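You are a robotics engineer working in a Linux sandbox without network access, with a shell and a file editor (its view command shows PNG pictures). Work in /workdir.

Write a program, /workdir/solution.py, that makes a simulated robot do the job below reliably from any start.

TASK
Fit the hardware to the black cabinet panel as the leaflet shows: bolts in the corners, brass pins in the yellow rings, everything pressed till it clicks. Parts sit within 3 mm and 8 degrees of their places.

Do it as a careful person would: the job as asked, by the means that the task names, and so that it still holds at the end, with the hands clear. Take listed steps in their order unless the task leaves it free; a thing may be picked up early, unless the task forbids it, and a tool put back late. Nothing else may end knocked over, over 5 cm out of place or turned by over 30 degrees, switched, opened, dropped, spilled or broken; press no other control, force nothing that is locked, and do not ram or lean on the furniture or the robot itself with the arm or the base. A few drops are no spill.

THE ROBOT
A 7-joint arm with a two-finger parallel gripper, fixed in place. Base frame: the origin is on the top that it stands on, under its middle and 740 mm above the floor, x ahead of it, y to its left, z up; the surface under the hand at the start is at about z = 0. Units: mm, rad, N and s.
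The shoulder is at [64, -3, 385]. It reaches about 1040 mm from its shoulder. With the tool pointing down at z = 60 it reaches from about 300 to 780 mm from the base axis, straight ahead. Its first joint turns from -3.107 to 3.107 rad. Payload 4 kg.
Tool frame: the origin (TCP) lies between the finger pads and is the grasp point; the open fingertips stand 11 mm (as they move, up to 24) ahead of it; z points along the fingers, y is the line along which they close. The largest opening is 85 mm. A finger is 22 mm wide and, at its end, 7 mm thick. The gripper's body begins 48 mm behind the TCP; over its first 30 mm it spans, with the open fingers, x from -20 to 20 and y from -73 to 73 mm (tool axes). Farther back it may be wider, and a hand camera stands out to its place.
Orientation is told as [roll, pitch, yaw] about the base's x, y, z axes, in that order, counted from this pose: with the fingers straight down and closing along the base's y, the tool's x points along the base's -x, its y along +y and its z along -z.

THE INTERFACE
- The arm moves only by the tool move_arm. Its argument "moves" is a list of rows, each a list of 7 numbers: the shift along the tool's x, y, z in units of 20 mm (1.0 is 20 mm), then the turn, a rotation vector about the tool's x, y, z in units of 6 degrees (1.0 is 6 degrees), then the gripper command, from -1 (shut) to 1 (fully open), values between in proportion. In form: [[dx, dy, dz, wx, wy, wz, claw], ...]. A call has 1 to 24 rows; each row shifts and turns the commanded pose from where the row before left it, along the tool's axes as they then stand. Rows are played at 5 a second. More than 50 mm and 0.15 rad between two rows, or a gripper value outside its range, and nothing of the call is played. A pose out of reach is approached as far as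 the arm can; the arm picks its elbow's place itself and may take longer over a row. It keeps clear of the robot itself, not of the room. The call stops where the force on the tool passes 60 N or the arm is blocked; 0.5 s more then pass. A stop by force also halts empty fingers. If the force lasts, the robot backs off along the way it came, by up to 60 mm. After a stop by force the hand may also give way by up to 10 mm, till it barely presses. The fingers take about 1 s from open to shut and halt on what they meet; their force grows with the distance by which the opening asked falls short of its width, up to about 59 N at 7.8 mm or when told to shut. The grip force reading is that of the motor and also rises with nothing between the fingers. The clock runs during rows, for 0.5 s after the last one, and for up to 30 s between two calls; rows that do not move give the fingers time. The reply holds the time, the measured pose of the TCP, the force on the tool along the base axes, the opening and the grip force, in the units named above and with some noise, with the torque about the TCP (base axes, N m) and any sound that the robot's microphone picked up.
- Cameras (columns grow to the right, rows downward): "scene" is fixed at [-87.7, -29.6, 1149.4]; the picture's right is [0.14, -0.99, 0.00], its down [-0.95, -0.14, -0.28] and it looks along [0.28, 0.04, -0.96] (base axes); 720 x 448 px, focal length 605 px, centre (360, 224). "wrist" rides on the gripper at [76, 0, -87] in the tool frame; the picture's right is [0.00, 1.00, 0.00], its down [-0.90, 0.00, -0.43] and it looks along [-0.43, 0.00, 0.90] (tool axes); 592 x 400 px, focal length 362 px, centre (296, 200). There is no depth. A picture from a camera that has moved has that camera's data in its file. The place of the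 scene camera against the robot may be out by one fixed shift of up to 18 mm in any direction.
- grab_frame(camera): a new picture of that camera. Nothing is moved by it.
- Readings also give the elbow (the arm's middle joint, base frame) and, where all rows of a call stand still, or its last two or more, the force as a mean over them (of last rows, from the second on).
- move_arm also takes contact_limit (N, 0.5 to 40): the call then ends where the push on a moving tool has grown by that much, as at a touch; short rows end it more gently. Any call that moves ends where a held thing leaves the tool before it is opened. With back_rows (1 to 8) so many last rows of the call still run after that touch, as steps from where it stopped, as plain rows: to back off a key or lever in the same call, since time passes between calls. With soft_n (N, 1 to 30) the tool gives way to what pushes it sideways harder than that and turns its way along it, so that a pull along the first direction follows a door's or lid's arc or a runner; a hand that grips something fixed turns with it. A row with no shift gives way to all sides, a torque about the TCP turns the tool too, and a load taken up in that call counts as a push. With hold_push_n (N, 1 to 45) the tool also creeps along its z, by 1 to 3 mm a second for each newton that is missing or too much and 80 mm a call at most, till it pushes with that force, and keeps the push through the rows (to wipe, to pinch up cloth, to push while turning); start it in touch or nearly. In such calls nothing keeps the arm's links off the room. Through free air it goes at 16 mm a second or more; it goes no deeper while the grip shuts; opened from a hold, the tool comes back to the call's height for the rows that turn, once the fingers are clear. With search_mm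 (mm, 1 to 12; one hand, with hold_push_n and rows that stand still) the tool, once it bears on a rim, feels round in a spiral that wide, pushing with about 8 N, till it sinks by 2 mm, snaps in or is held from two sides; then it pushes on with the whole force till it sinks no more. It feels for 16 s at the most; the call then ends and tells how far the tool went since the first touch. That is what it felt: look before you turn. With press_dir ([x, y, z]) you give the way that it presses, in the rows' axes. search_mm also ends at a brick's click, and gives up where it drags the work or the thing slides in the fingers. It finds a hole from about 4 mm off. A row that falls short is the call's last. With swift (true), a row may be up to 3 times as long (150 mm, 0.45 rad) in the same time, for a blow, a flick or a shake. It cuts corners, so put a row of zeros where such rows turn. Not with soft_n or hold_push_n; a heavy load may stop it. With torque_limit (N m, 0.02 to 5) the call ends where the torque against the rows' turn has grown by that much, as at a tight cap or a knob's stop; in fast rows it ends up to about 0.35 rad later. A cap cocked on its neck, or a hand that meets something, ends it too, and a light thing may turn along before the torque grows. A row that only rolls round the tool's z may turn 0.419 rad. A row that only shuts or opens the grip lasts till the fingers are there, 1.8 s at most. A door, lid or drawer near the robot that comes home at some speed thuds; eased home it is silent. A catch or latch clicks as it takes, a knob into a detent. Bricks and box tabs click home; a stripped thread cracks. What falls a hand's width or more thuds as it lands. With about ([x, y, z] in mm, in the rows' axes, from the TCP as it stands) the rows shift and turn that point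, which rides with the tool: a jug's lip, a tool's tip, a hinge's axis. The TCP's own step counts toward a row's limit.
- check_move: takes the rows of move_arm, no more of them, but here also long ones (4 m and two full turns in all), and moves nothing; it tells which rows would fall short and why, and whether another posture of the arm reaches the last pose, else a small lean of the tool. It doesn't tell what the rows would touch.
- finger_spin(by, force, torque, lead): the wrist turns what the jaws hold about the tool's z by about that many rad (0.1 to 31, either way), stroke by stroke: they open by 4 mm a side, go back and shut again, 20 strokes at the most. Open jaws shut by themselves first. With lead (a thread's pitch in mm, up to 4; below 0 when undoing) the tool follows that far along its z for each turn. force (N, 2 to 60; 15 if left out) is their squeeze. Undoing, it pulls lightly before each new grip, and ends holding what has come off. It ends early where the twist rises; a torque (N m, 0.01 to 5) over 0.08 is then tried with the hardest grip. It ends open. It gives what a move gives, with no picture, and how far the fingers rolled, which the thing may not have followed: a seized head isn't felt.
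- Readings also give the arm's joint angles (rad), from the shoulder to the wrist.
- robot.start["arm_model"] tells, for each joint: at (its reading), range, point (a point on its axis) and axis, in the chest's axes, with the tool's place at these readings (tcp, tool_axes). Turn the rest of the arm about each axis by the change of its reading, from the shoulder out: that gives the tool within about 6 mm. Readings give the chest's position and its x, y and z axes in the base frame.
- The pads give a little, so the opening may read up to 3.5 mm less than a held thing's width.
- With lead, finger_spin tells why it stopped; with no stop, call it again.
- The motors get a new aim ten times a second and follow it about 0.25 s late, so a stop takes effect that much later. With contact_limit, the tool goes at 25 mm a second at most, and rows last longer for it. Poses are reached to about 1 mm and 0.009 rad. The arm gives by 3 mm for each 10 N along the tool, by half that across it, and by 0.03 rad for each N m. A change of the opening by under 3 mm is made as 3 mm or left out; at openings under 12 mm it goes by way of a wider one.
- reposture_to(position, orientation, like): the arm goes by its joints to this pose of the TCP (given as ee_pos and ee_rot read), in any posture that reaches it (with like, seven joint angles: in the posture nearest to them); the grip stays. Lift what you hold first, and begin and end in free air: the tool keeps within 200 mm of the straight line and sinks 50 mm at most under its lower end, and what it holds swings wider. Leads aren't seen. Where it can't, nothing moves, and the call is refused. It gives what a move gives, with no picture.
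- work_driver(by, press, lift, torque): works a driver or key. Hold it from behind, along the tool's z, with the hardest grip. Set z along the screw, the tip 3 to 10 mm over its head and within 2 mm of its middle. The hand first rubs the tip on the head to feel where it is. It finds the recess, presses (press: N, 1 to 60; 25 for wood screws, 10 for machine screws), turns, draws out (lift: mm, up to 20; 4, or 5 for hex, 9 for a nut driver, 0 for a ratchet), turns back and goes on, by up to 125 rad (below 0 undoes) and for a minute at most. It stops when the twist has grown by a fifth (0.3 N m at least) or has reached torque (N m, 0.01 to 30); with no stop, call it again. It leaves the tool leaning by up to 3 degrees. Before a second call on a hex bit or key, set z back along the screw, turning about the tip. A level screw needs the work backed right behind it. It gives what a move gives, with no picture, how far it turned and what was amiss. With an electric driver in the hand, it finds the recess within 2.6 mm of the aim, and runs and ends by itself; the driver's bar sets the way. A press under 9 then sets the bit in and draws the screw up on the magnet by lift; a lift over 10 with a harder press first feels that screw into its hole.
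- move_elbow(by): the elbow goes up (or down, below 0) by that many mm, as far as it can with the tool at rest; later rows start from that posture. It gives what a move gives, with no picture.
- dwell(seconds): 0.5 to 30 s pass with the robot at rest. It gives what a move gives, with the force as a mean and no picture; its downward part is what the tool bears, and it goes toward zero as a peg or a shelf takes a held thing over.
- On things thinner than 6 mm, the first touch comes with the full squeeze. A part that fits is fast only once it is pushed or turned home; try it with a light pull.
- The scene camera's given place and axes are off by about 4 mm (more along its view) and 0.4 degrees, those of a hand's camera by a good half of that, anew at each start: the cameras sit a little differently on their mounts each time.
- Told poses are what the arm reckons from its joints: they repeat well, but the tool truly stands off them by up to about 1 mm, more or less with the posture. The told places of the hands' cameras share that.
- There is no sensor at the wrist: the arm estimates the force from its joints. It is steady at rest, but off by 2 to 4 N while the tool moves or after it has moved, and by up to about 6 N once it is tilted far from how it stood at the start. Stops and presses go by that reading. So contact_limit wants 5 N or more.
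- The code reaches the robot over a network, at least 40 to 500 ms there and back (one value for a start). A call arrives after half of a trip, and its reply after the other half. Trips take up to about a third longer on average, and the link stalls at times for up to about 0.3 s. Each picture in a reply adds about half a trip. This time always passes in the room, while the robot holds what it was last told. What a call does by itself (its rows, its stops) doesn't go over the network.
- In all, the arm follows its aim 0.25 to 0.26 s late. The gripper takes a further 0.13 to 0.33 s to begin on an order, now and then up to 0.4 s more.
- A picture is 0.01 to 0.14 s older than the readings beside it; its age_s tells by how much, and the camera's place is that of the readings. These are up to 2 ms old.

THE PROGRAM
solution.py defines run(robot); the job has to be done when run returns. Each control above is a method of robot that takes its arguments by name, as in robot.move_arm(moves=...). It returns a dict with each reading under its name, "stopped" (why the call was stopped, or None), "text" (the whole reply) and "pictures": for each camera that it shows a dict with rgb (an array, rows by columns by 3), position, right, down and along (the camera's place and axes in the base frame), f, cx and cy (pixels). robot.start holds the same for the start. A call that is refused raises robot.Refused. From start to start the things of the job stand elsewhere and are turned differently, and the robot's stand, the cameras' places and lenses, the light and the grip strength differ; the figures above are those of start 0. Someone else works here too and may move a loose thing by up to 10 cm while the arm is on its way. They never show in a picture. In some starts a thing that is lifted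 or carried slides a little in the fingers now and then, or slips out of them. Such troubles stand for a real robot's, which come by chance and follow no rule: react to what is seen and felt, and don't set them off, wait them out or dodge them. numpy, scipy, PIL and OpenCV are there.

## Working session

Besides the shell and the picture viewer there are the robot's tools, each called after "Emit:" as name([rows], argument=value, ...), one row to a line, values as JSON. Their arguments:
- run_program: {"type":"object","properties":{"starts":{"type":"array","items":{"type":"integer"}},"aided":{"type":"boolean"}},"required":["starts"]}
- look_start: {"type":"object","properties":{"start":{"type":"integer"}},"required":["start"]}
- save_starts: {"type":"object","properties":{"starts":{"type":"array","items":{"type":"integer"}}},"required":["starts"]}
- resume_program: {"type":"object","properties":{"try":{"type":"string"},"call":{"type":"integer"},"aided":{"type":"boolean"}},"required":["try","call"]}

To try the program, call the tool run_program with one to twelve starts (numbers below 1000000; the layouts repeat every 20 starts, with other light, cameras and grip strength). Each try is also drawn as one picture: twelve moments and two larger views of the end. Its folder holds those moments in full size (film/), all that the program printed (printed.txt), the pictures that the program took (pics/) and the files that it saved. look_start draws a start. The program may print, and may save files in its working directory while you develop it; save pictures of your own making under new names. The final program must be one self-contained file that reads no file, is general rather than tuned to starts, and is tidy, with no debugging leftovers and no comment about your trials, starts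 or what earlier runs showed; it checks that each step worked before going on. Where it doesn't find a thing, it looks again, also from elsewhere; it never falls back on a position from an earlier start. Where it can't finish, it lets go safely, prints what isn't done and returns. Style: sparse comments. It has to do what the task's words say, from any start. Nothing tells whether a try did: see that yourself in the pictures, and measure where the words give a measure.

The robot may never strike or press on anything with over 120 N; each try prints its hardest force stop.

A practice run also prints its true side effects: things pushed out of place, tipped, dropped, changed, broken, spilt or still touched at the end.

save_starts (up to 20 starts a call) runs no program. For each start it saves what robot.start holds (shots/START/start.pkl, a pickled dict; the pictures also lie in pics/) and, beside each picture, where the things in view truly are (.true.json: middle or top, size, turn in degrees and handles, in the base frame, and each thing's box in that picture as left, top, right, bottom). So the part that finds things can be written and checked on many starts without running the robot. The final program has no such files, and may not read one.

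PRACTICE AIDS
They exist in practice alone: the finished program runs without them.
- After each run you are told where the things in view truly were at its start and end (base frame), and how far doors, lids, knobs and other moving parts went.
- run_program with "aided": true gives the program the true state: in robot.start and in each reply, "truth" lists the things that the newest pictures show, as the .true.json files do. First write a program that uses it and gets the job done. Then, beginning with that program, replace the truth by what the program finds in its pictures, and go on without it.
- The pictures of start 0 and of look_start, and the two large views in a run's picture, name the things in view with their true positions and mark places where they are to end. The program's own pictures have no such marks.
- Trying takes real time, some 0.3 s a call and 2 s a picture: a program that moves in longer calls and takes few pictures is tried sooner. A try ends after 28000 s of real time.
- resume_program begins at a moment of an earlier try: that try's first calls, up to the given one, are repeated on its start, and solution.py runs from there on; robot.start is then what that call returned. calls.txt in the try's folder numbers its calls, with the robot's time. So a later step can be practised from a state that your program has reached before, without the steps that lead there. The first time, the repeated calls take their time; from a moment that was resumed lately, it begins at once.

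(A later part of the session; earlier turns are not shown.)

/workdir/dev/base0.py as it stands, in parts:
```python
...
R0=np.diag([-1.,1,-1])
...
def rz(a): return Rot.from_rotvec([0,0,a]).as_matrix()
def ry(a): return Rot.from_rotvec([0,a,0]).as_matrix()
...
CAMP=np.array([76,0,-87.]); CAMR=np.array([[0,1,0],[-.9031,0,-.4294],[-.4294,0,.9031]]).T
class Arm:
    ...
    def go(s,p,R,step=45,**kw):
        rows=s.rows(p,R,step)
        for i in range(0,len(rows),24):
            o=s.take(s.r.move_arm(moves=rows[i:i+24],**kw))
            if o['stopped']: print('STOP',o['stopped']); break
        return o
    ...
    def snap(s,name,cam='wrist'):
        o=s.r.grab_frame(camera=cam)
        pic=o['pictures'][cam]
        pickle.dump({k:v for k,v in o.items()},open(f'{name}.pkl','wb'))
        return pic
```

View /tmp/a.png

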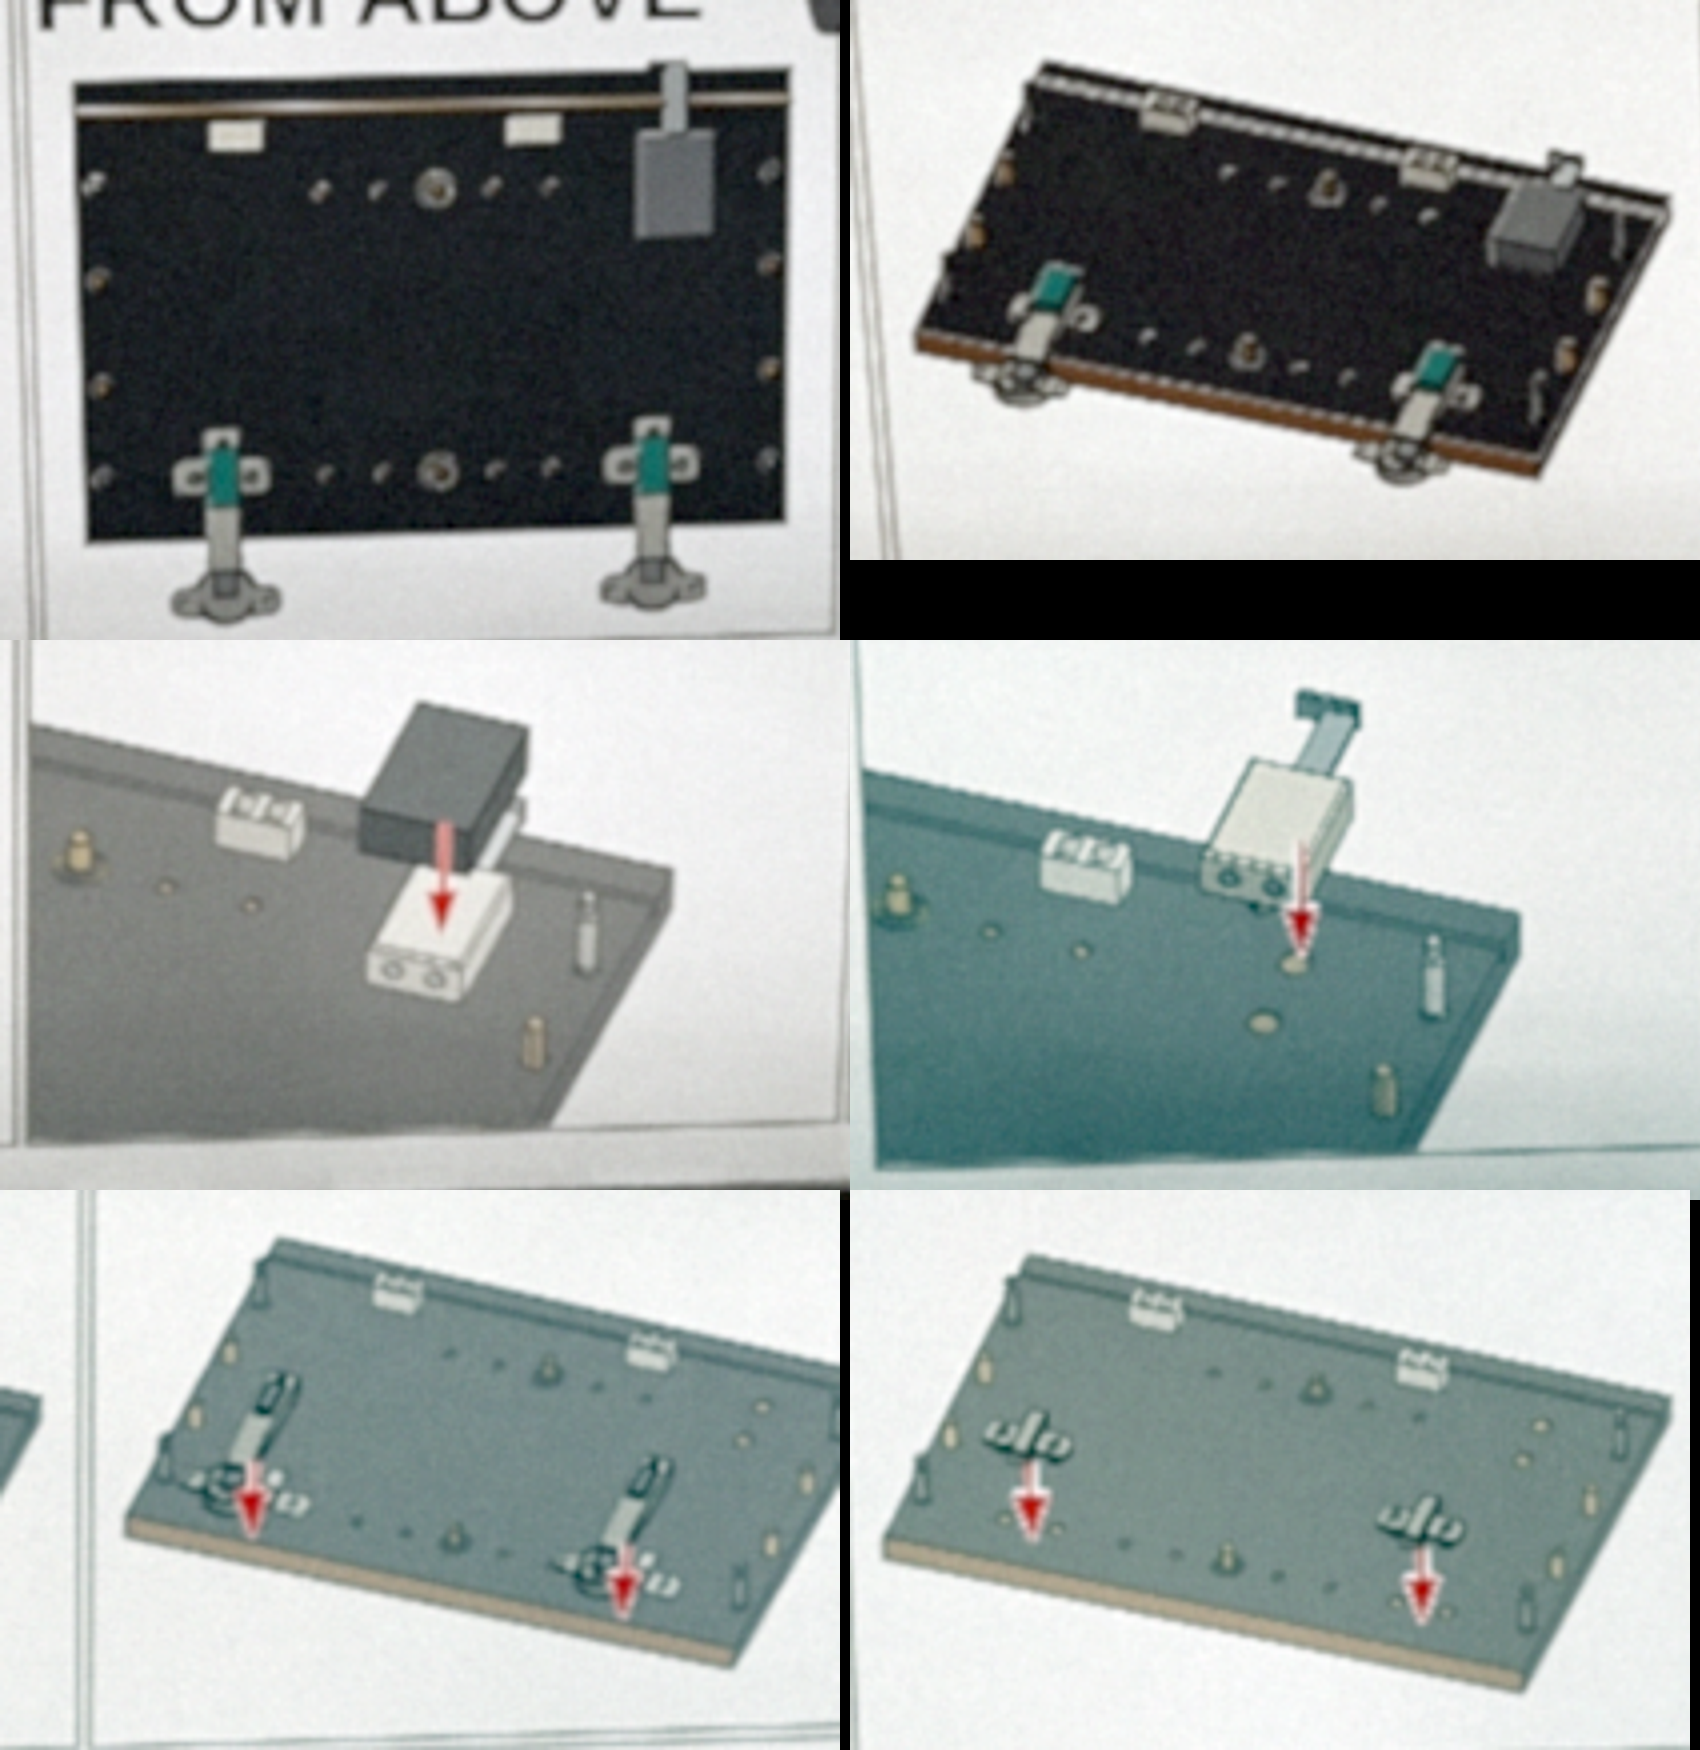

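View /workdir/runs/003_start2/film.png

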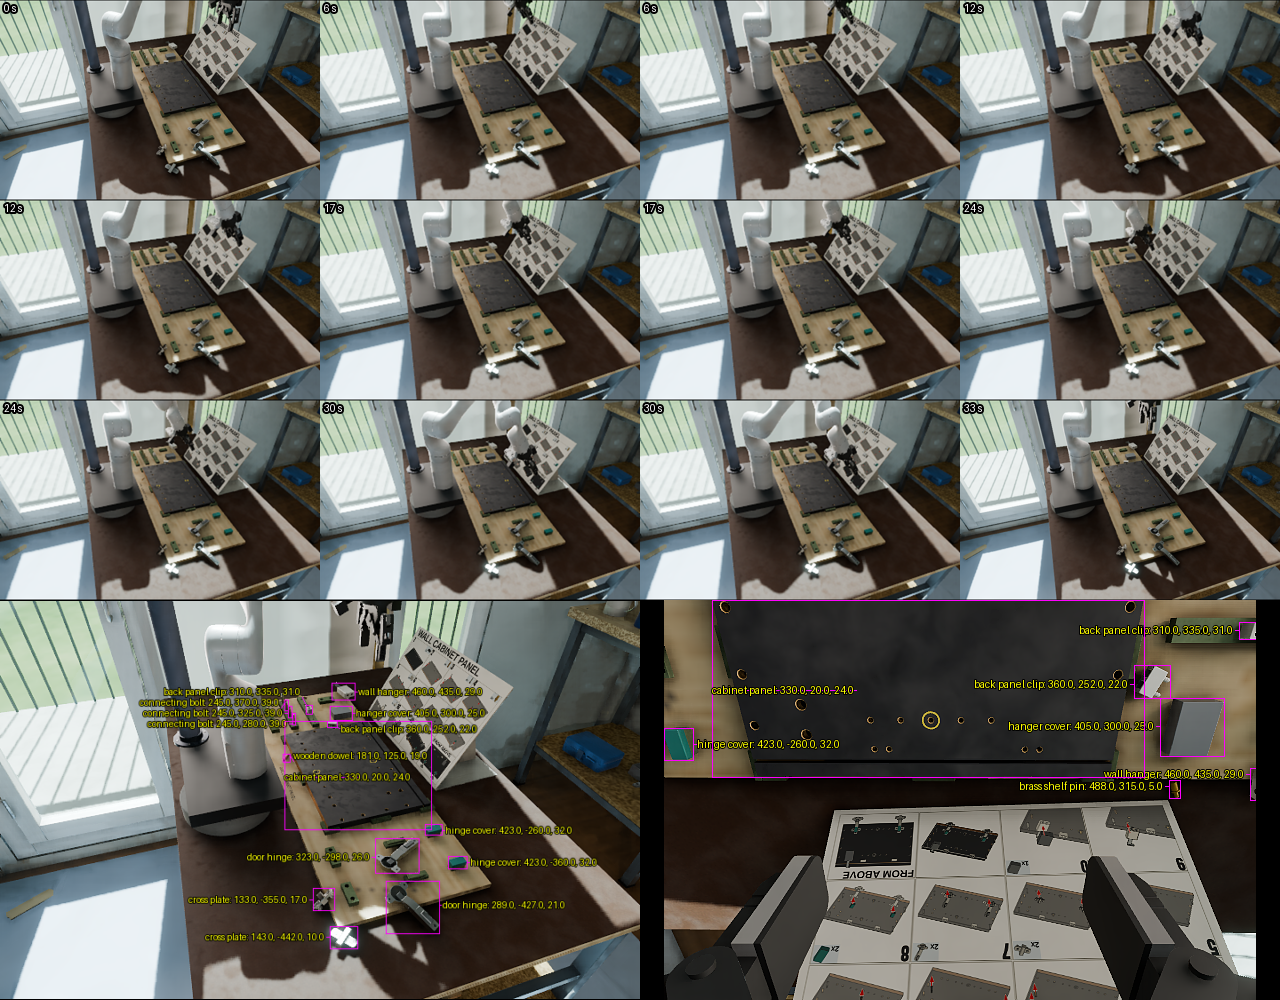

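```bash
cd /workdir; cat dev/base0.py > solution.py; cat >> solution.py <<'E'
def run(robot):
    a=Arm(robot)
    def view(name,tgt,yaw,tilt,d):
        R=rz(np.radians(yaw))@ry(np.radians(tilt))@R0
        al=R@CAMR[:,2]
        cam=np.array(tgt,float)-al*d
        p=cam-R@CAMP
        if p[2]<75: 
            cam=cam-al*(75-p[2])/-al[2]; p=cam-R@CAMP
        rows=a.rows(p,R)
        o=a.go(p,R)
        a.snap(name)
        print(name,np.round(a.p-p,1),np.round(o['joint angles'],2),o['stopped'])
    for i,(x,y) in enumerate([(330,380),(330,200),(330,70),(330,-60),(300,-280)]):
        view(f'top{i}',[x,y,33],0,25.4,290)
    for nm,t,yaws in [('hinge',[290,-407,11],(0,-60,-120,60)),('hingeb',[272,-240,26],(0,-90,60)),('cover',[423,-310,32],(0,-90)),('plate',[169,-269,25],(0,-60,-120)),('plateb',[185,-210,27],(-60,-120))]:
        for yw in yaws:
            view(f'{nm}_{yw}',t,yw,0,160)
        view(f'{nm}_t',t,-45,25,170)
        view(f'{nm}_s',t,-70,-25,200)
    a.go([400,-100,250],R0); a.go([350,250,250],R0)
    for nm,t,yaws in [('clip',[345,314,22],(0,60,120,-45)),('clipb',[310,385,31],(0,90)),('pin',[348,473,20],(0,90)),('bolt',[245,420,39],(0,90)),('hanger',[440,490,29],(0,60,120,-45)),('hcover',[405,350,25],(0,90))]:
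        for yw in yaws:
            view(f'{nm}_{yw}',t,yw,0,160)
        view(f'{nm}_t',t,45,25,170)
        view(f'{nm}_s',t,60,-25,200)
E
```

```text
(no output)
```

Emit:
run_program(starts=[0], aided=true)

```text
start 0: the program ran to its end; ended at 161 s after 116 calls; force stops 0; side effects: none; picture: runs/004_start0/film.png
truly, at the start (base frame, mm): wooden dowel middle [307.0, 508.0, 19.0], turned 25.0 degrees; wooden dowel middle [356.0, 405.0, 19.0], turned -33.0 degrees; wooden dowel middle [185.0, 375.0, 30.0], turned -90.0 degrees; wooden dowel middle [338.0, 363.0, 19.0], turned -30.0 degrees; connecting bolt middle [245.0, 465.0, 39.0], turned -90.0 degrees; connecting bolt middle [245.0, 420.0, 39.0], turned -90.0 degrees; connecting bolt middle [245.0, 375.0, 39.0], turned -90.0 degrees; connecting bolt middle [245.0, 330.0, 39.0], turned -90.0 degrees; brass shelf pin middle [348.0, 473.0, 20.0], turned -19.0 degrees; brass shelf pin middle [397.0, 406.0, 20.0], turned 53.0 degrees; back panel clip middle [310.0, 385.0, 31.0], turned -90.0 degrees; back panel clip middle [345.0, 314.0, 22.0], turned -105.0 degrees; cross plate middle [185.0, -210.0, 27.0], turned -90.0 degrees; cross plate middle [169.0, -269.0, 25.0], turned -174.0 degrees; door hinge middle [272.0, -240.0, 26.0], turned 32.0 degrees; door hinge middle [290.0, -407.0, 11.0], turned 63.0 degrees
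truly, at the end (base frame, mm): wooden dowel middle [307.0, 508.0, 19.0], turned 25.0 degrees; wooden dowel middle [356.0, 405.0, 19.0], turned -33.0 degrees; wooden dowel middle [185.0, 375.0, 30.0], turned -90.0 degrees; wooden dowel middle [338.0, 363.0, 19.0], turned -30.0 degrees; connecting bolt middle [245.0, 465.0, 39.0], turned -90.0 degrees; connecting bolt middle [245.0, 420.0, 39.0], turned -90.0 degrees; connecting bolt middle [245.0, 375.0, 39.0], turned -90.0 degrees; connecting bolt middle [245.0, 330.0, 39.0], turned -90.0 degrees; brass shelf pin middle [348.0, 473.0, 20.0], turned -19.0 degrees; brass shelf pin middle [397.0, 406.0, 20.0], turned 53.0 degrees; back panel clip middle [310.0, 385.0, 31.0], turned -90.0 degrees; back panel clip middle [345.0, 314.0, 22.0], turned -105.0 degrees; cross plate middle [185.0, -210.0, 27.0], turned -90.0 degrees; cross plate middle [169.0, -269.0, 25.0], turned -174.0 degrees; door hinge middle [272.0, -240.0, 26.0], turned 32.0 degrees; door hinge middle [290.0, -407.0, 11.0], turned 63.0 degrees
[-1.7   1.32 -1.16  1.84  1.09  1.43  2.4 ] None
plate_s [ 14.6 -24.6  -7.8] [-1.86  1.09 -1.14  2.53  1.74  0.99  1.43] None
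plateb_-60 [ 0.4  0.  -0.5] [-1.76  1.13 -1.13  2.48  1.62  0.96  1.47] None
plateb_-120 [-0.8 -0.3  0.6] [-1.8   1.13 -1.14  2.48  1.62  0.97  0.44] None
plateb_t [-0.2  0.3  0.4] [-1.65  1.37 -1.25  1.99  1.12  1.43  2.17] None
plateb_s [ 18.8 -33.8 -11.3] [-1.67  1.1  -1.17  2.53  1.6   1.02  1.37] None
clip_0 [ 1.3 -0.6  0.6] [ 0.21  1.12 -1.    1.9   1.24  0.93  1.27] None
clip_60 [0.7 0.9 0. ] [ 0.18  1.21 -1.12  1.9   1.34  1.05  2.25] None
clip_120 [ 0.5 -0.7 -0.5] [ 0.11  1.61 -1.58  1.91  1.6   1.59  3.06] None
clip_-45 [ 0.9 -0.1 -0.7] [ 0.08  1.61 -1.58  1.91  1.6   1.59  0.37] None
clip_t [-1.1  0.5  0.8] [ 0.3   1.58 -1.47  1.29  1.24  1.77  2.31] None
clip_s [ 0.6 -0.2  0. ] [-0.14  1.57 -1.49  2.48  2.06  1.41  1.8 ] None
clipb_0 [-0.3  0.5 -0.9] [ 0.3   1.59 -1.59  1.77  1.58  1.6   1.08] None
clipb_90 [ 0.5 -0.3  0. ] [ 0.31  1.6  -1.6   1.77  1.59  1.6   2.63] None
clipb_t [0.5 0.1 1. ] [ 0.48  1.56 -1.46  1.13  1.19  1.77  2.3 ] None
clipb_s [-0.4 -0.8 -0.2] [ 0.15  1.46 -1.44  2.39  2.03  1.38  1.57] None
pin_0 [-1.2  0.7 -0.5] [ 0.45  1.55 -1.5   1.4   1.53  1.51  1.29] None
pin_90 [ 0.6 -0.3 -0.8] [ 0.47  1.57 -1.53  1.41  1.57  1.53  2.84] None
pin_t [-0.2 -0.3  0.3] [ 0.78  1.61 -1.47  0.47  1.29  1.89  2.65] None
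pin_s [ 0.1  0.2 -0.1] [ 0.24  1.51 -1.45  2.09  2.01  1.33  1.79] None
bolt_0 [ 0.4  1.1 -0.2] [ 0.45  1.55 -1.57  1.77  1.54  1.57  0.92] None
bolt_90 [ 0.2 -0.9  0. ] [ 0.47  1.56 -1.58  1.77  1.56  1.58  2.47] None
bolt_t [-0.8 -0.  -0.4] [ 0.59  1.57 -1.5   1.16  1.18  1.75  2.16] None
bolt_s [-0.   0.3  0. ] [ 0.42  1.41 -1.44  2.38  1.99  1.45  1.33] None
hanger_0 [ 0.  -0.8 -1.6] [ 0.46  1.54 -1.49  1.08  1.49  1.52  1.61] None
hanger_60 [0.5 0.7 0.3] [ 0.47  1.54 -1.5   1.1   1.52  1.52  2.62] None
hanger_120 [ 5.3 -0.9  0.3] [ 0.47  1.56 -1.55  1.1   1.56  1.55  3.06] None
hanger_-45 [-0.5 -0.  -0.1] [ 0.45  1.54 -1.51  1.12  1.52  1.53  0.78] None
hanger_t [-5.7 -9.5  0.6] [ 0.85  1.59 -1.51  0.05  1.4   1.86  2.59] None
hanger_s [-1.  -0.2  0.4] [ 0.14  1.52 -1.5   1.85  1.92  1.24  2.12] None
hcover_0 [ 0.2  0.3 -1. ] [ 0.13  1.54 -1.51  1.65  1.55  1.52  1.36] None
hcover_90 [0.6 0.4 0.3] [ 0.15  1.57 -1.55  1.65  1.56  1.54  2.91] None
hcover_t [-0.2  0.1  0.3] [ 0.41  1.57 -1.44  0.94  1.26  1.84  2.56] None
hcover_s [-0.3 -0.3  0. ] [-0.16  1.54 -1.49  2.26  2.    1.28  2.02] None
```

```bash
cd /workdir; cat > dev/pk.py <<'E'
import pickle,numpy as np,cv2,sys,glob,os
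from PIL import Image
def load(f):
    o=pickle.load(open(f,'rb')); p=list(o['pictures'].values())[0]; p['o']=o; return p
def bright(rgb,g=0.75):
    a=rgb.astype(np.float32); hi=np.percentile(a,99.7); return (np.clip(a/hi,0,1)**g*255).astype(np.uint8)
def sheet(imgs,cols,out,names=None):
    h=max(i.shape[0] for i in imgs); w=max(i.shape[1] for i in imgs)
    W=np.zeros((h*((len(imgs)+cols-1)//cols),w*cols,3),np.uint8)
    for k,i in enumerate(imgs):
        if i.ndim==2: i=np.dstack([i]*3)
        i=np.ascontiguousarray(i)
        if names: cv2.putText(i,str(names[k]),(3,14),0,0.5,(255,0,255),1)
        W[(k//cols)*h:(k//cols)*h+i.shape[0],(k%cols)*w:(k%cols)*w+i.shape[1]]=i
    Image.fromarray(W).save(out)
if __name__=='__main__':
    d,cols,sc,half=sys.argv[1],int(sys.argv[2]),float(sys.argv[3]),int(sys.argv[4])
    I=[];N=[]
    for pat in sys.argv[5:]:
        for f in sorted(glob.glob(f'{d}/{pat}.pkl')):
            r=load(f)['rgb']
            if half: r=r[max(0,200-half):200+half,max(0,296-half):296+half]
            I.append(cv2.resize(bright(r),None,fx=sc,fy=sc,interpolation=cv2.INTER_CUBIC)); N.append(os.path.basename(f)[:-4])
    sheet(I,cols,'/tmp/a.png',N)
E
python3 dev/pk.py runs/004_start0 3 1 0 'top*'; cp /tmp/a.png /tmp/b.png; python3 dev/pk.py runs/004_start0 4 1.4 160 'hinge*' 
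```

```text
(no output)
```

View /tmp/b.png

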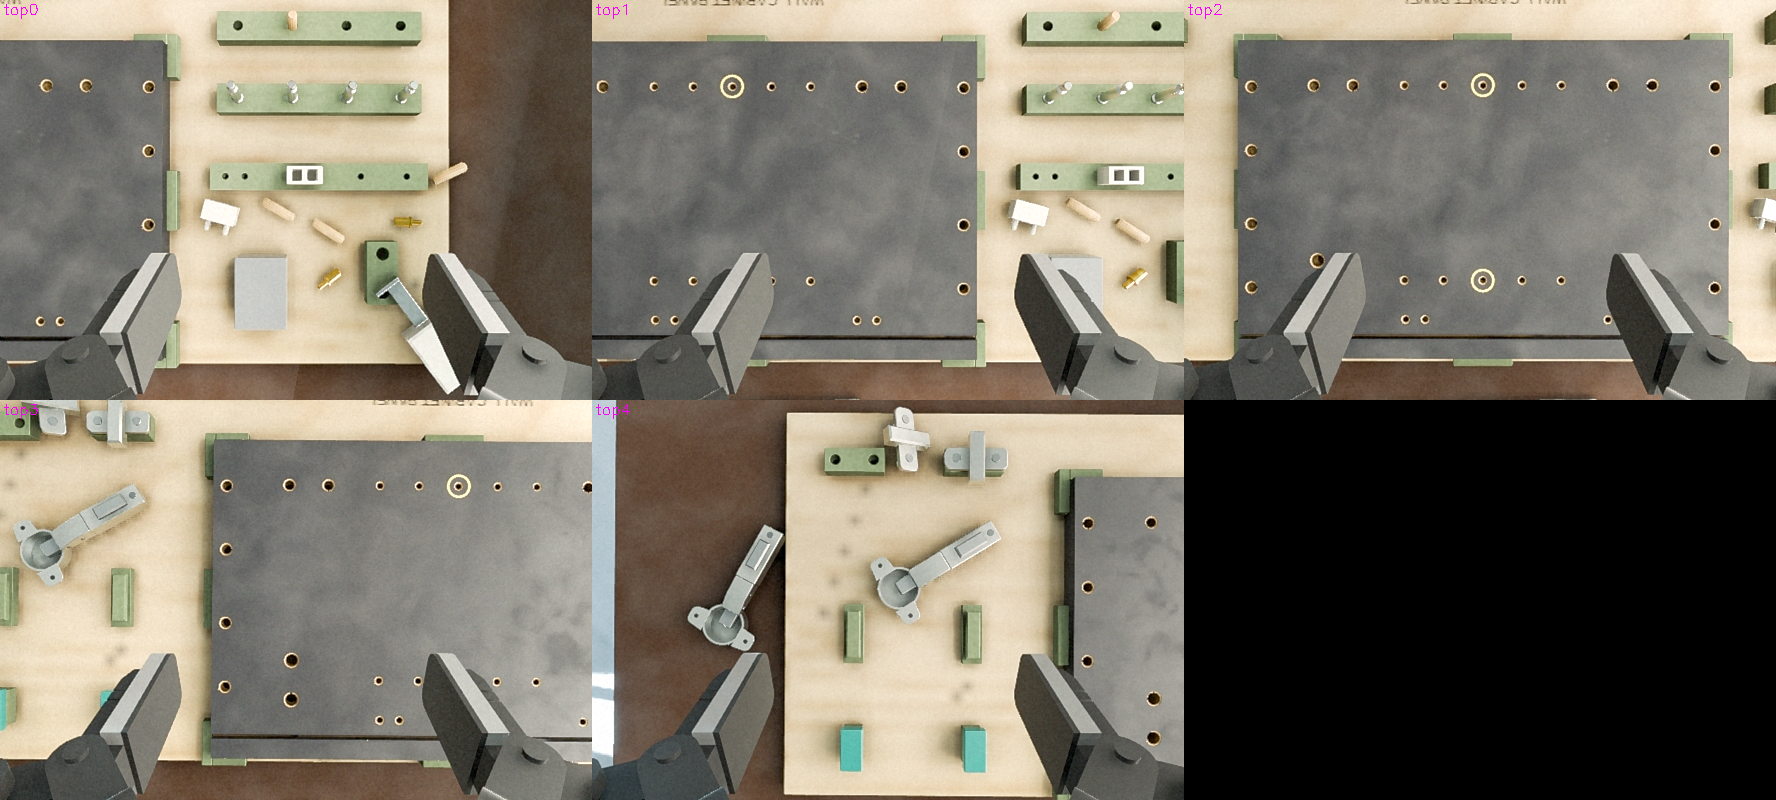

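View /tmp/a.png

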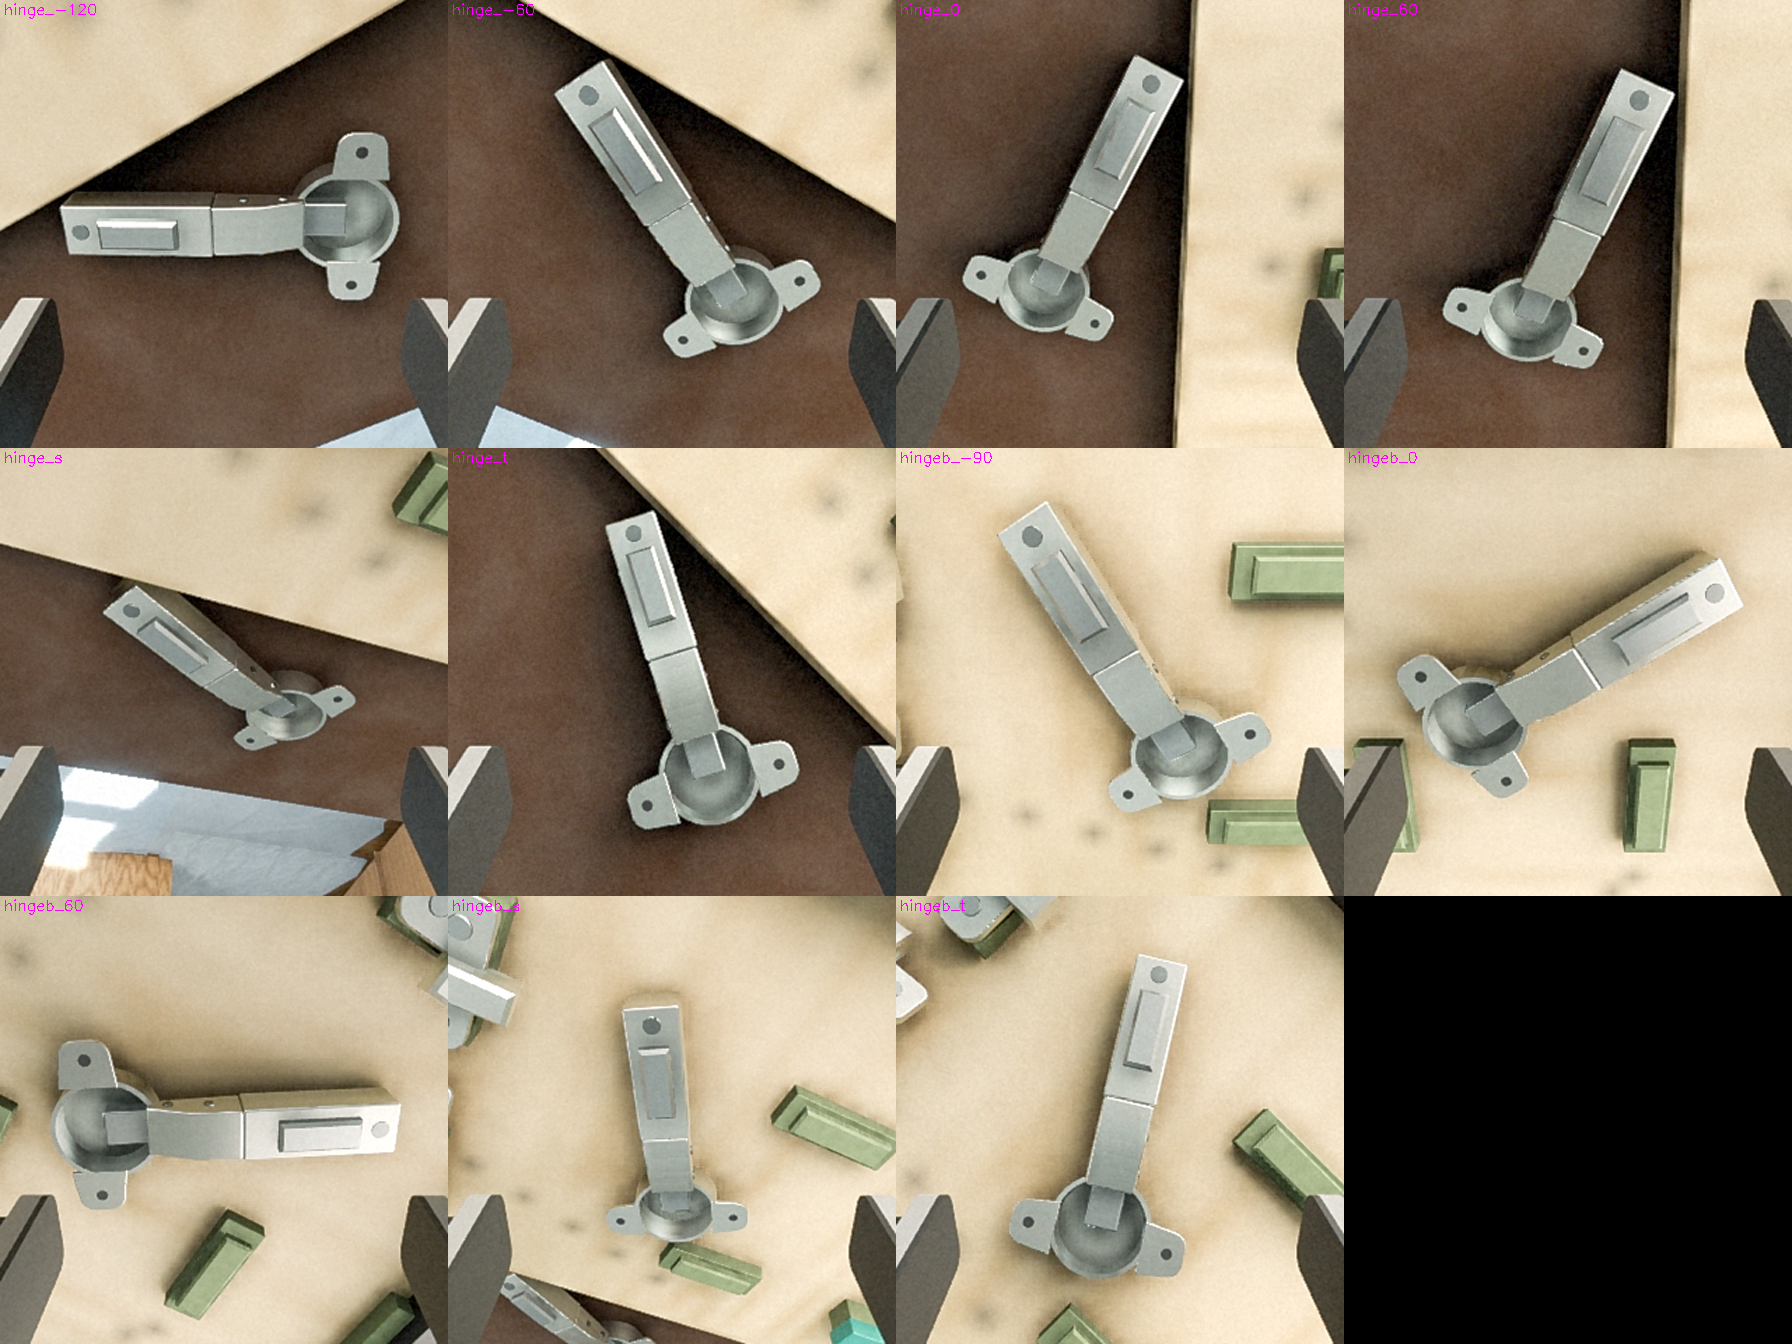

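```bash
cd /workdir; python3 dev/pk.py runs/004_start0 5 1.8 100 'plate*' 'cover*' 'clip_*' ; cp /tmp/a.png /tmp/b.png; python3 dev/pk.py runs/004_start0 5 1.6 115 'clipb_[0s]' 'pin_[0ts]' 'bolt_[0s]' 'hanger*' 'hcover_[0s]' 
```

```text
(no output)
```

View /tmp/b.png

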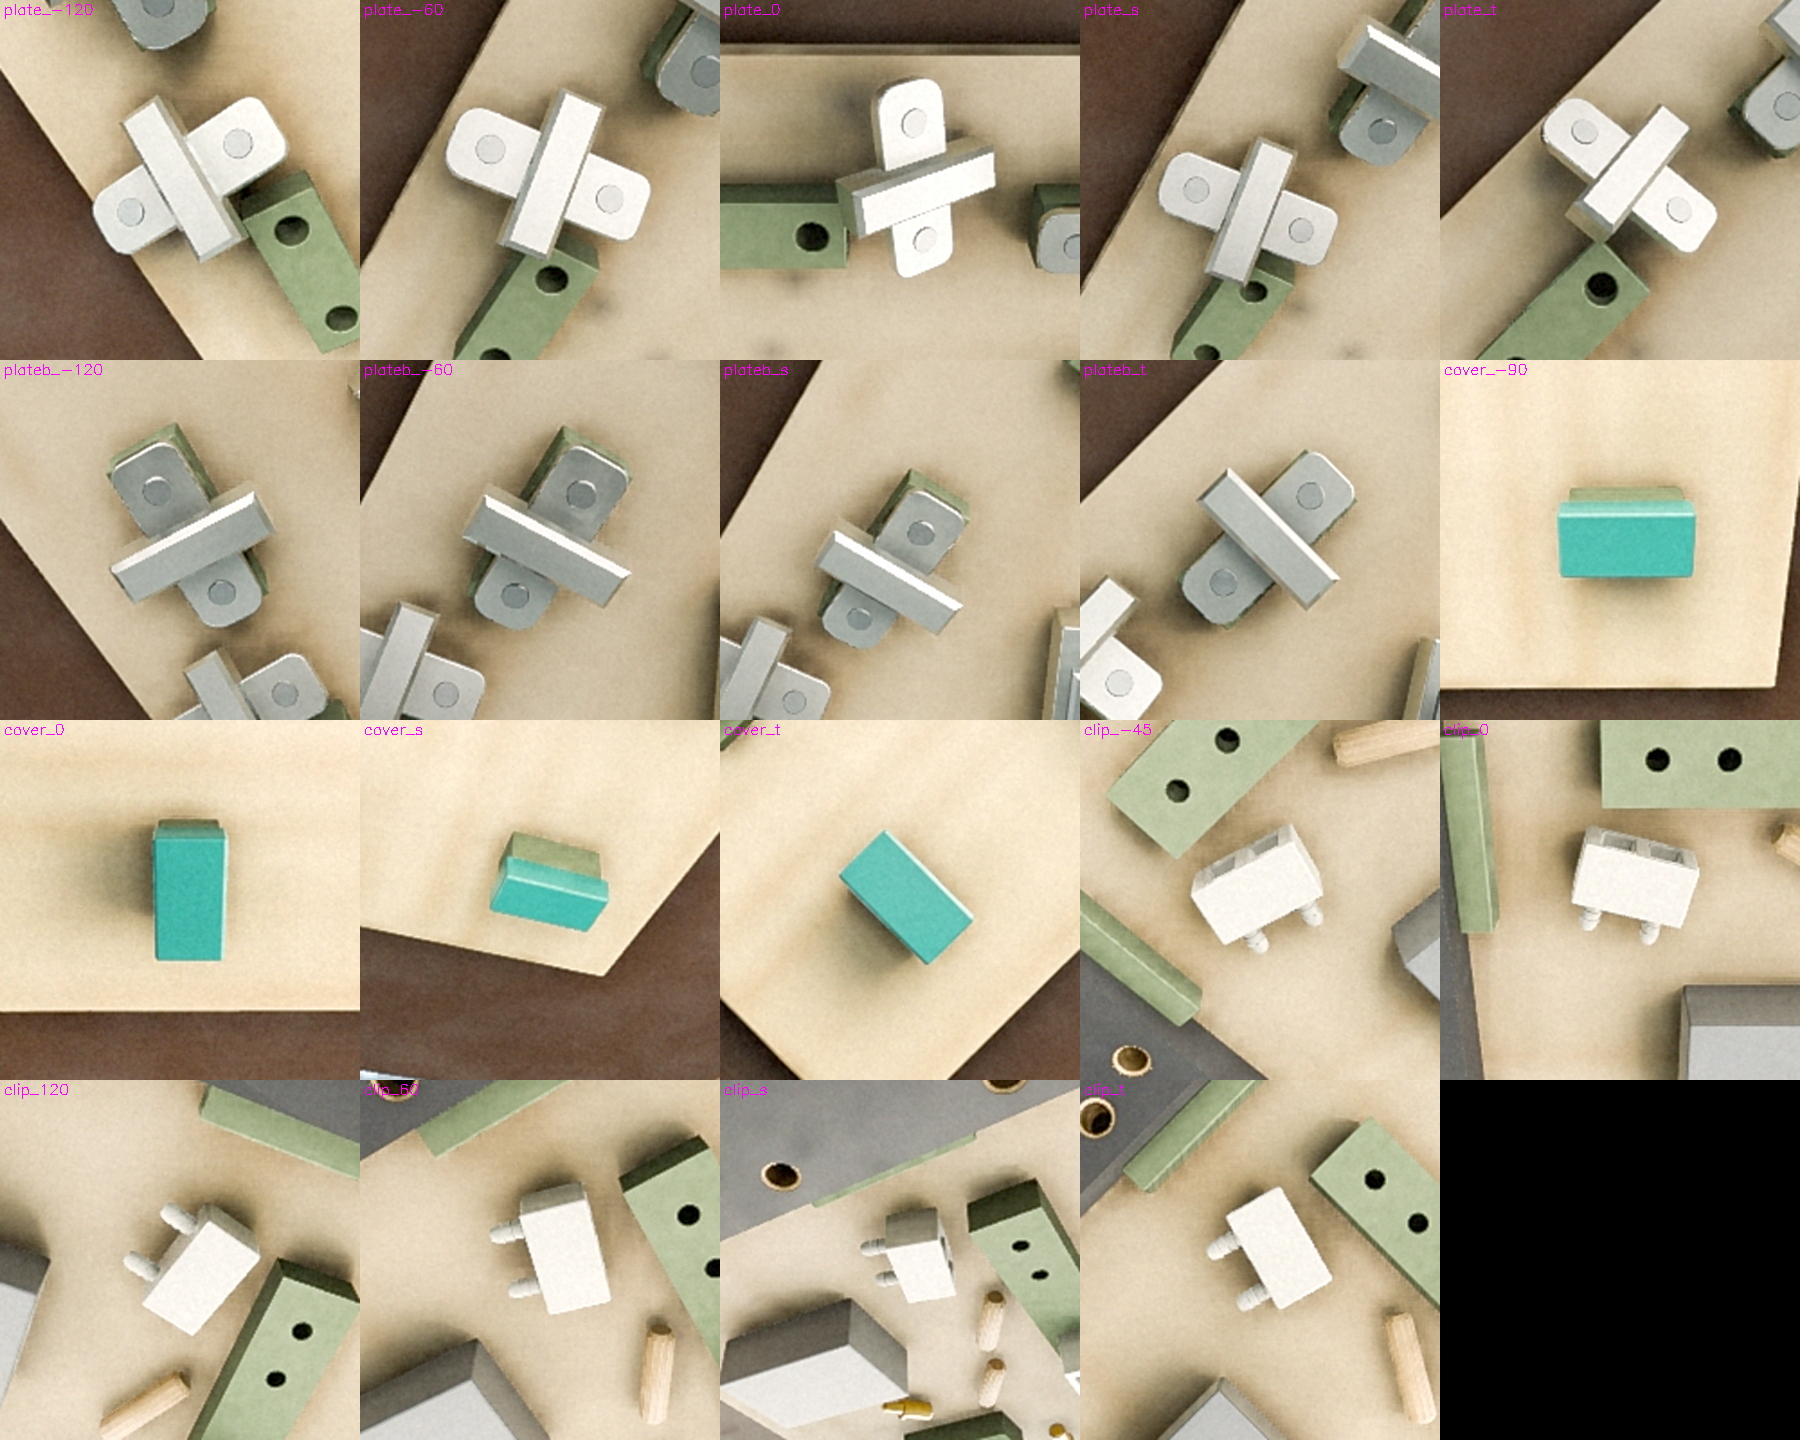

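View /tmp/a.png

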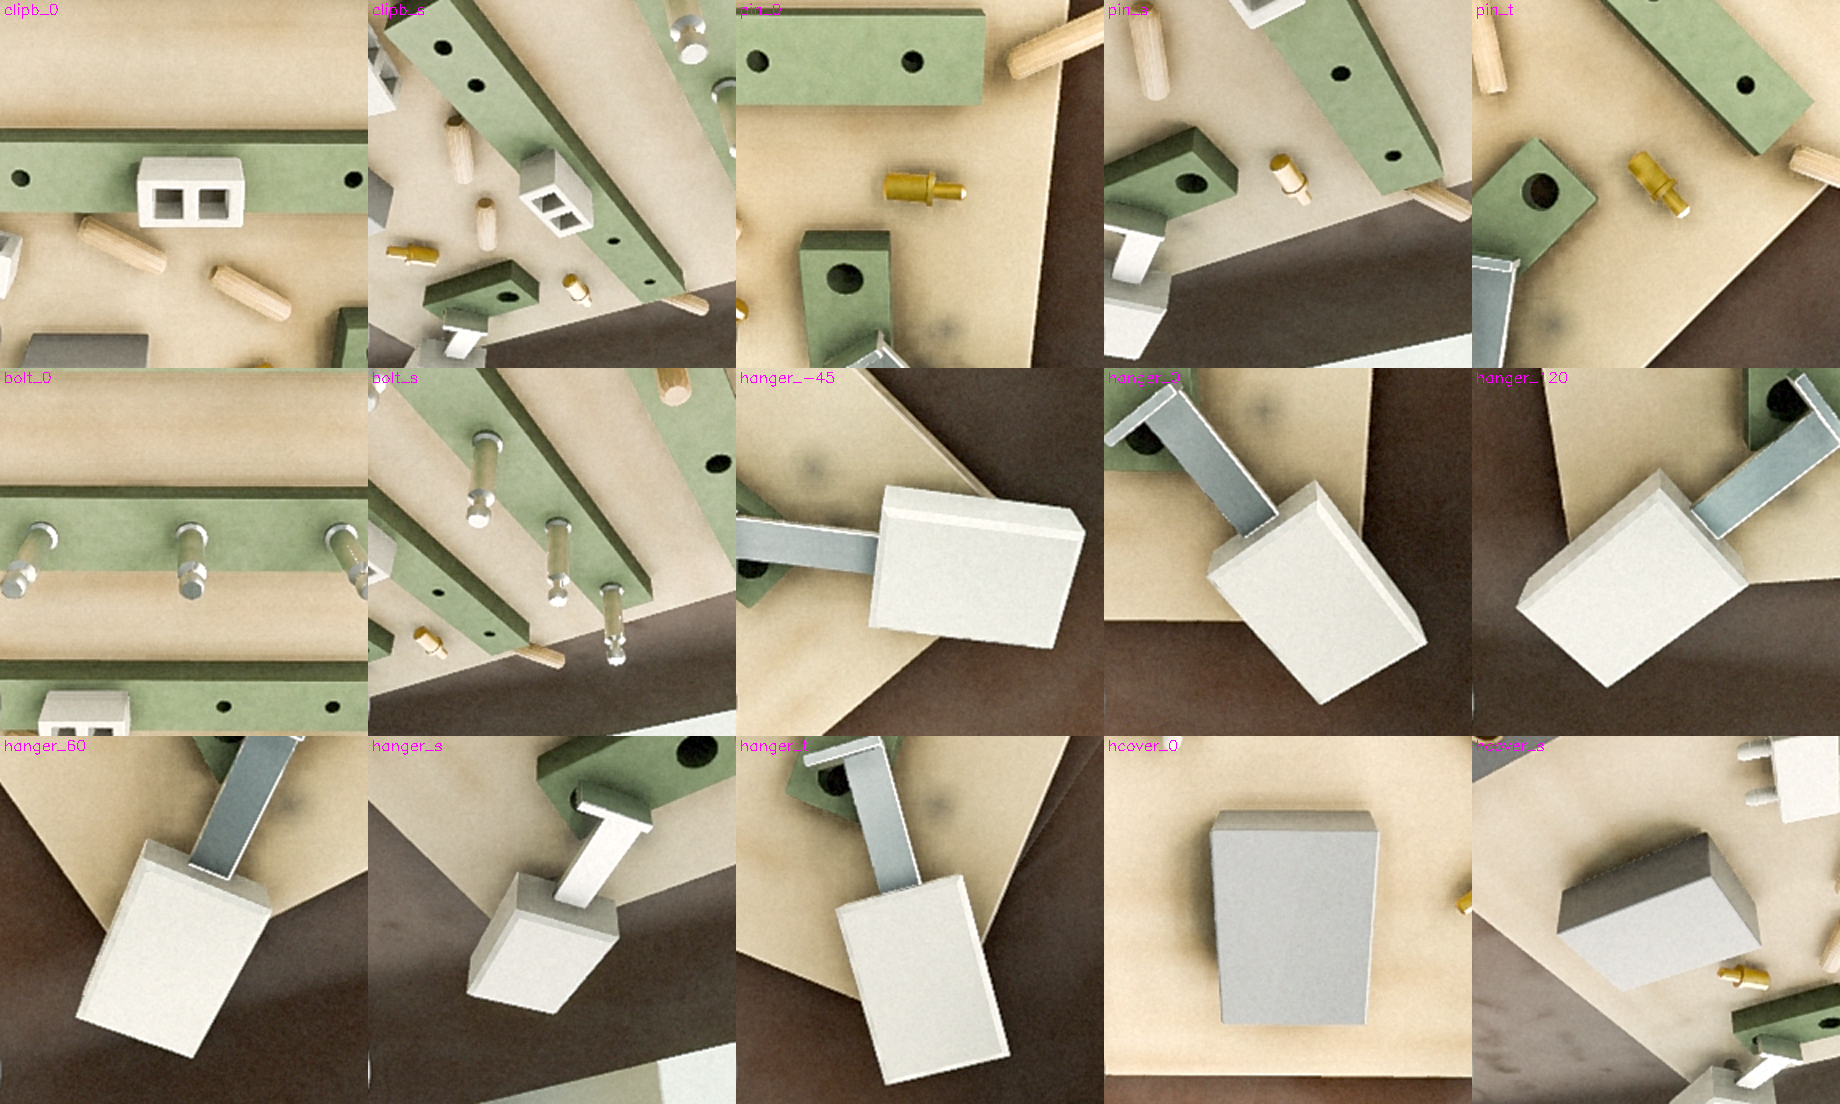

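```bash
cd /workdir; cat > dev/m1.py <<'E'
import sys; sys.path.insert(0,'/workdir/dev')
from pk import *
def ortho(p,x0,x1,y0,y1,z,s,c=(330,70)):
    X,Y=np.meshgrid(np.arange(x0,x1,1/s),np.arange(y1,y0,-1/s))
    P=np.stack([c[0]+Y,c[1]-X,np.full_like(X,z)],-1)-p['position']
    d=P@p['along']; u=p['cx']+p['f']*(P@p['right'])/d-.5; v=p['cy']+p['f']*(P@p['down'])/d-.5
    return cv2.remap(p['rgb'],u.astype('f'),v.astype('f'),cv2.INTER_CUBIC)
if __name__=='__main__':
  for n in (1,2,3):
    p=load(f'runs/004_start0/top{n}.pkl'); s=4
    o=ortho(p,-220,220,-150,150,33,s)
    r=o[...,0].astype('f')-o[...,2].astype('f')
    m=(cv2.GaussianBlur(r,(0,0),1.5)>14).astype('u1'); m=cv2.morphologyEx(m,cv2.MORPH_CLOSE,np.ones((7,7)))
    cs,_=cv2.findContours(m[80:-80,90:-90].copy(),cv2.RETR_EXTERNAL,cv2.CHAIN_APPROX_NONE)
    out=[]
    for c in cs:
        (x,y),rad=cv2.minEnclosingCircle(c)
        if 8<rad<50: out.append((round(150-(y+80)/s,1),round((x+90)/s-220,1),round(2*rad/s,1)))
    print(n,sorted(out,key=lambda t:(round(t[0]/8),t[1])))
    if n==2: Image.fromarray(bright(o)).save('/tmp/a.png')
E
python3 dev/m1.py
```

```text
1 [(-90.2, -190.4, 13.0), (-91.4, -140.0, 13.0), (-91.3, -108.7, 12.8), (-91.6, -67.4, 9.9), (-91.6, -35.6, 9.7), (-91.6, -4.0, 22.6), (-91.6, 27.4, 9.9), (-91.8, 58.7, 9.7), (-91.9, 100.2, 12.8), (-38.9, -190.4, 12.9), (20.3, -190.2, 12.8), (58.4, -30.6, 21.8), (65.3, -66.7, 9.7), (65.9, -35.4, 10.4), (61.8, -21.2, 4.9), (65.1, 28.0, 9.5), (64.9, 59.8, 9.7), (71.5, -190.1, 12.9), (71.8, -23.4, 4.6), (75.8, -21.6, 5.6), (83.2, -31.4, 12.6), (80.7, -14.9, 9.2), (85.1, -23.4, 5.1), (86.5, -9.9, 5.0), (96.9, -119.9, 10.0), (97.0, -104.1, 9.9), (92.0, -24.8, 4.3), (97.5, -23.1, 6.6), (92.4, -13.6, 4.4), (98.6, -10.2, 5.2), (94.2, -5.6, 7.4), (96.6, 42.8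, 9.8), (96.6, 58.9, 9.9), (107.9, -17.1, 4.7), (109.9, -188.5, 18.1), (109.8, -96.6, 20.3), (115.5, -14.5, 4.1), (113.5, -8.8, 7.2), (123.7, -2.2, 5.1)]
2 [(-89.8, -188.6, 13.0), (-91.0, -138.6, 13.0), (-91.2, -106.5, 12.9), (-91.0, -65.2, 9.7), (-91.2, -33.8, 9.7), (-91.3, -2.3, 22.5), (-91.4, 29.5, 10.0), (-91.5, 60.9, 9.8), (-91.6, 102.3, 12.6), (-91.6, 133.6, 12.5), (-90.7, 184.0, 12.2), (-38.5, -189.0, 13.4), (-39.4, 184.3, 12.6), (19.6, 184.7, 12.5), (20.5, -188.5, 12.9), (49.3, 131.6, 14.3), (65.7, -65.0, 9.5), (65.6, -33.6, 9.9), (65.6, -1.9, 22.5), (65.5, 30.0, 10.0), (65.2, 61.4, 9.8), (71.9, -188.5, 13.0), (70.9, 184.5, 12.4), (97.4, -102.5, 9.9), (97.0, 44.8, 9.6), (97.0, 60.6, 9.8), (97.1, 142.6, 8.6), (111.2, -193.2, 9.6), (110.4, -90.6, 23.3), (109.4, 182.1, 17.3)]
3 [(-91.0, -104.9, 12.6), (-90.9, -63.5, 10.0), (-91.0, -32.1, 9.8), (-91.3, -0.7, 22.7), (-91.1, 31.3, 9.8), (-91.2, 62.8, 9.7), (-91.3, 104.1, 12.9), (-91.5, 135.8, 12.4), (-90.4, 185.9, 12.3), (-39.3, 186.2, 12.5), (19.8, 186.4, 12.7), (49.6, 133.0, 14.7), (66.0, -63.4, 9.8), (65.9, -31.9, 9.7), (65.9, 31.2, 9.9), (65.7, 63.2, 9.6), (71.1, 186.6, 12.5), (81.2, 133.2, 14.5), (97.8, -101.4, 10.2), (97.3, 46.3, 9.7), (97.3, 62.1, 9.9), (109.9, 124.1, 4.8), (129.5, -99.9, 16.8), (129.9, 16.5, 21.0)]
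```

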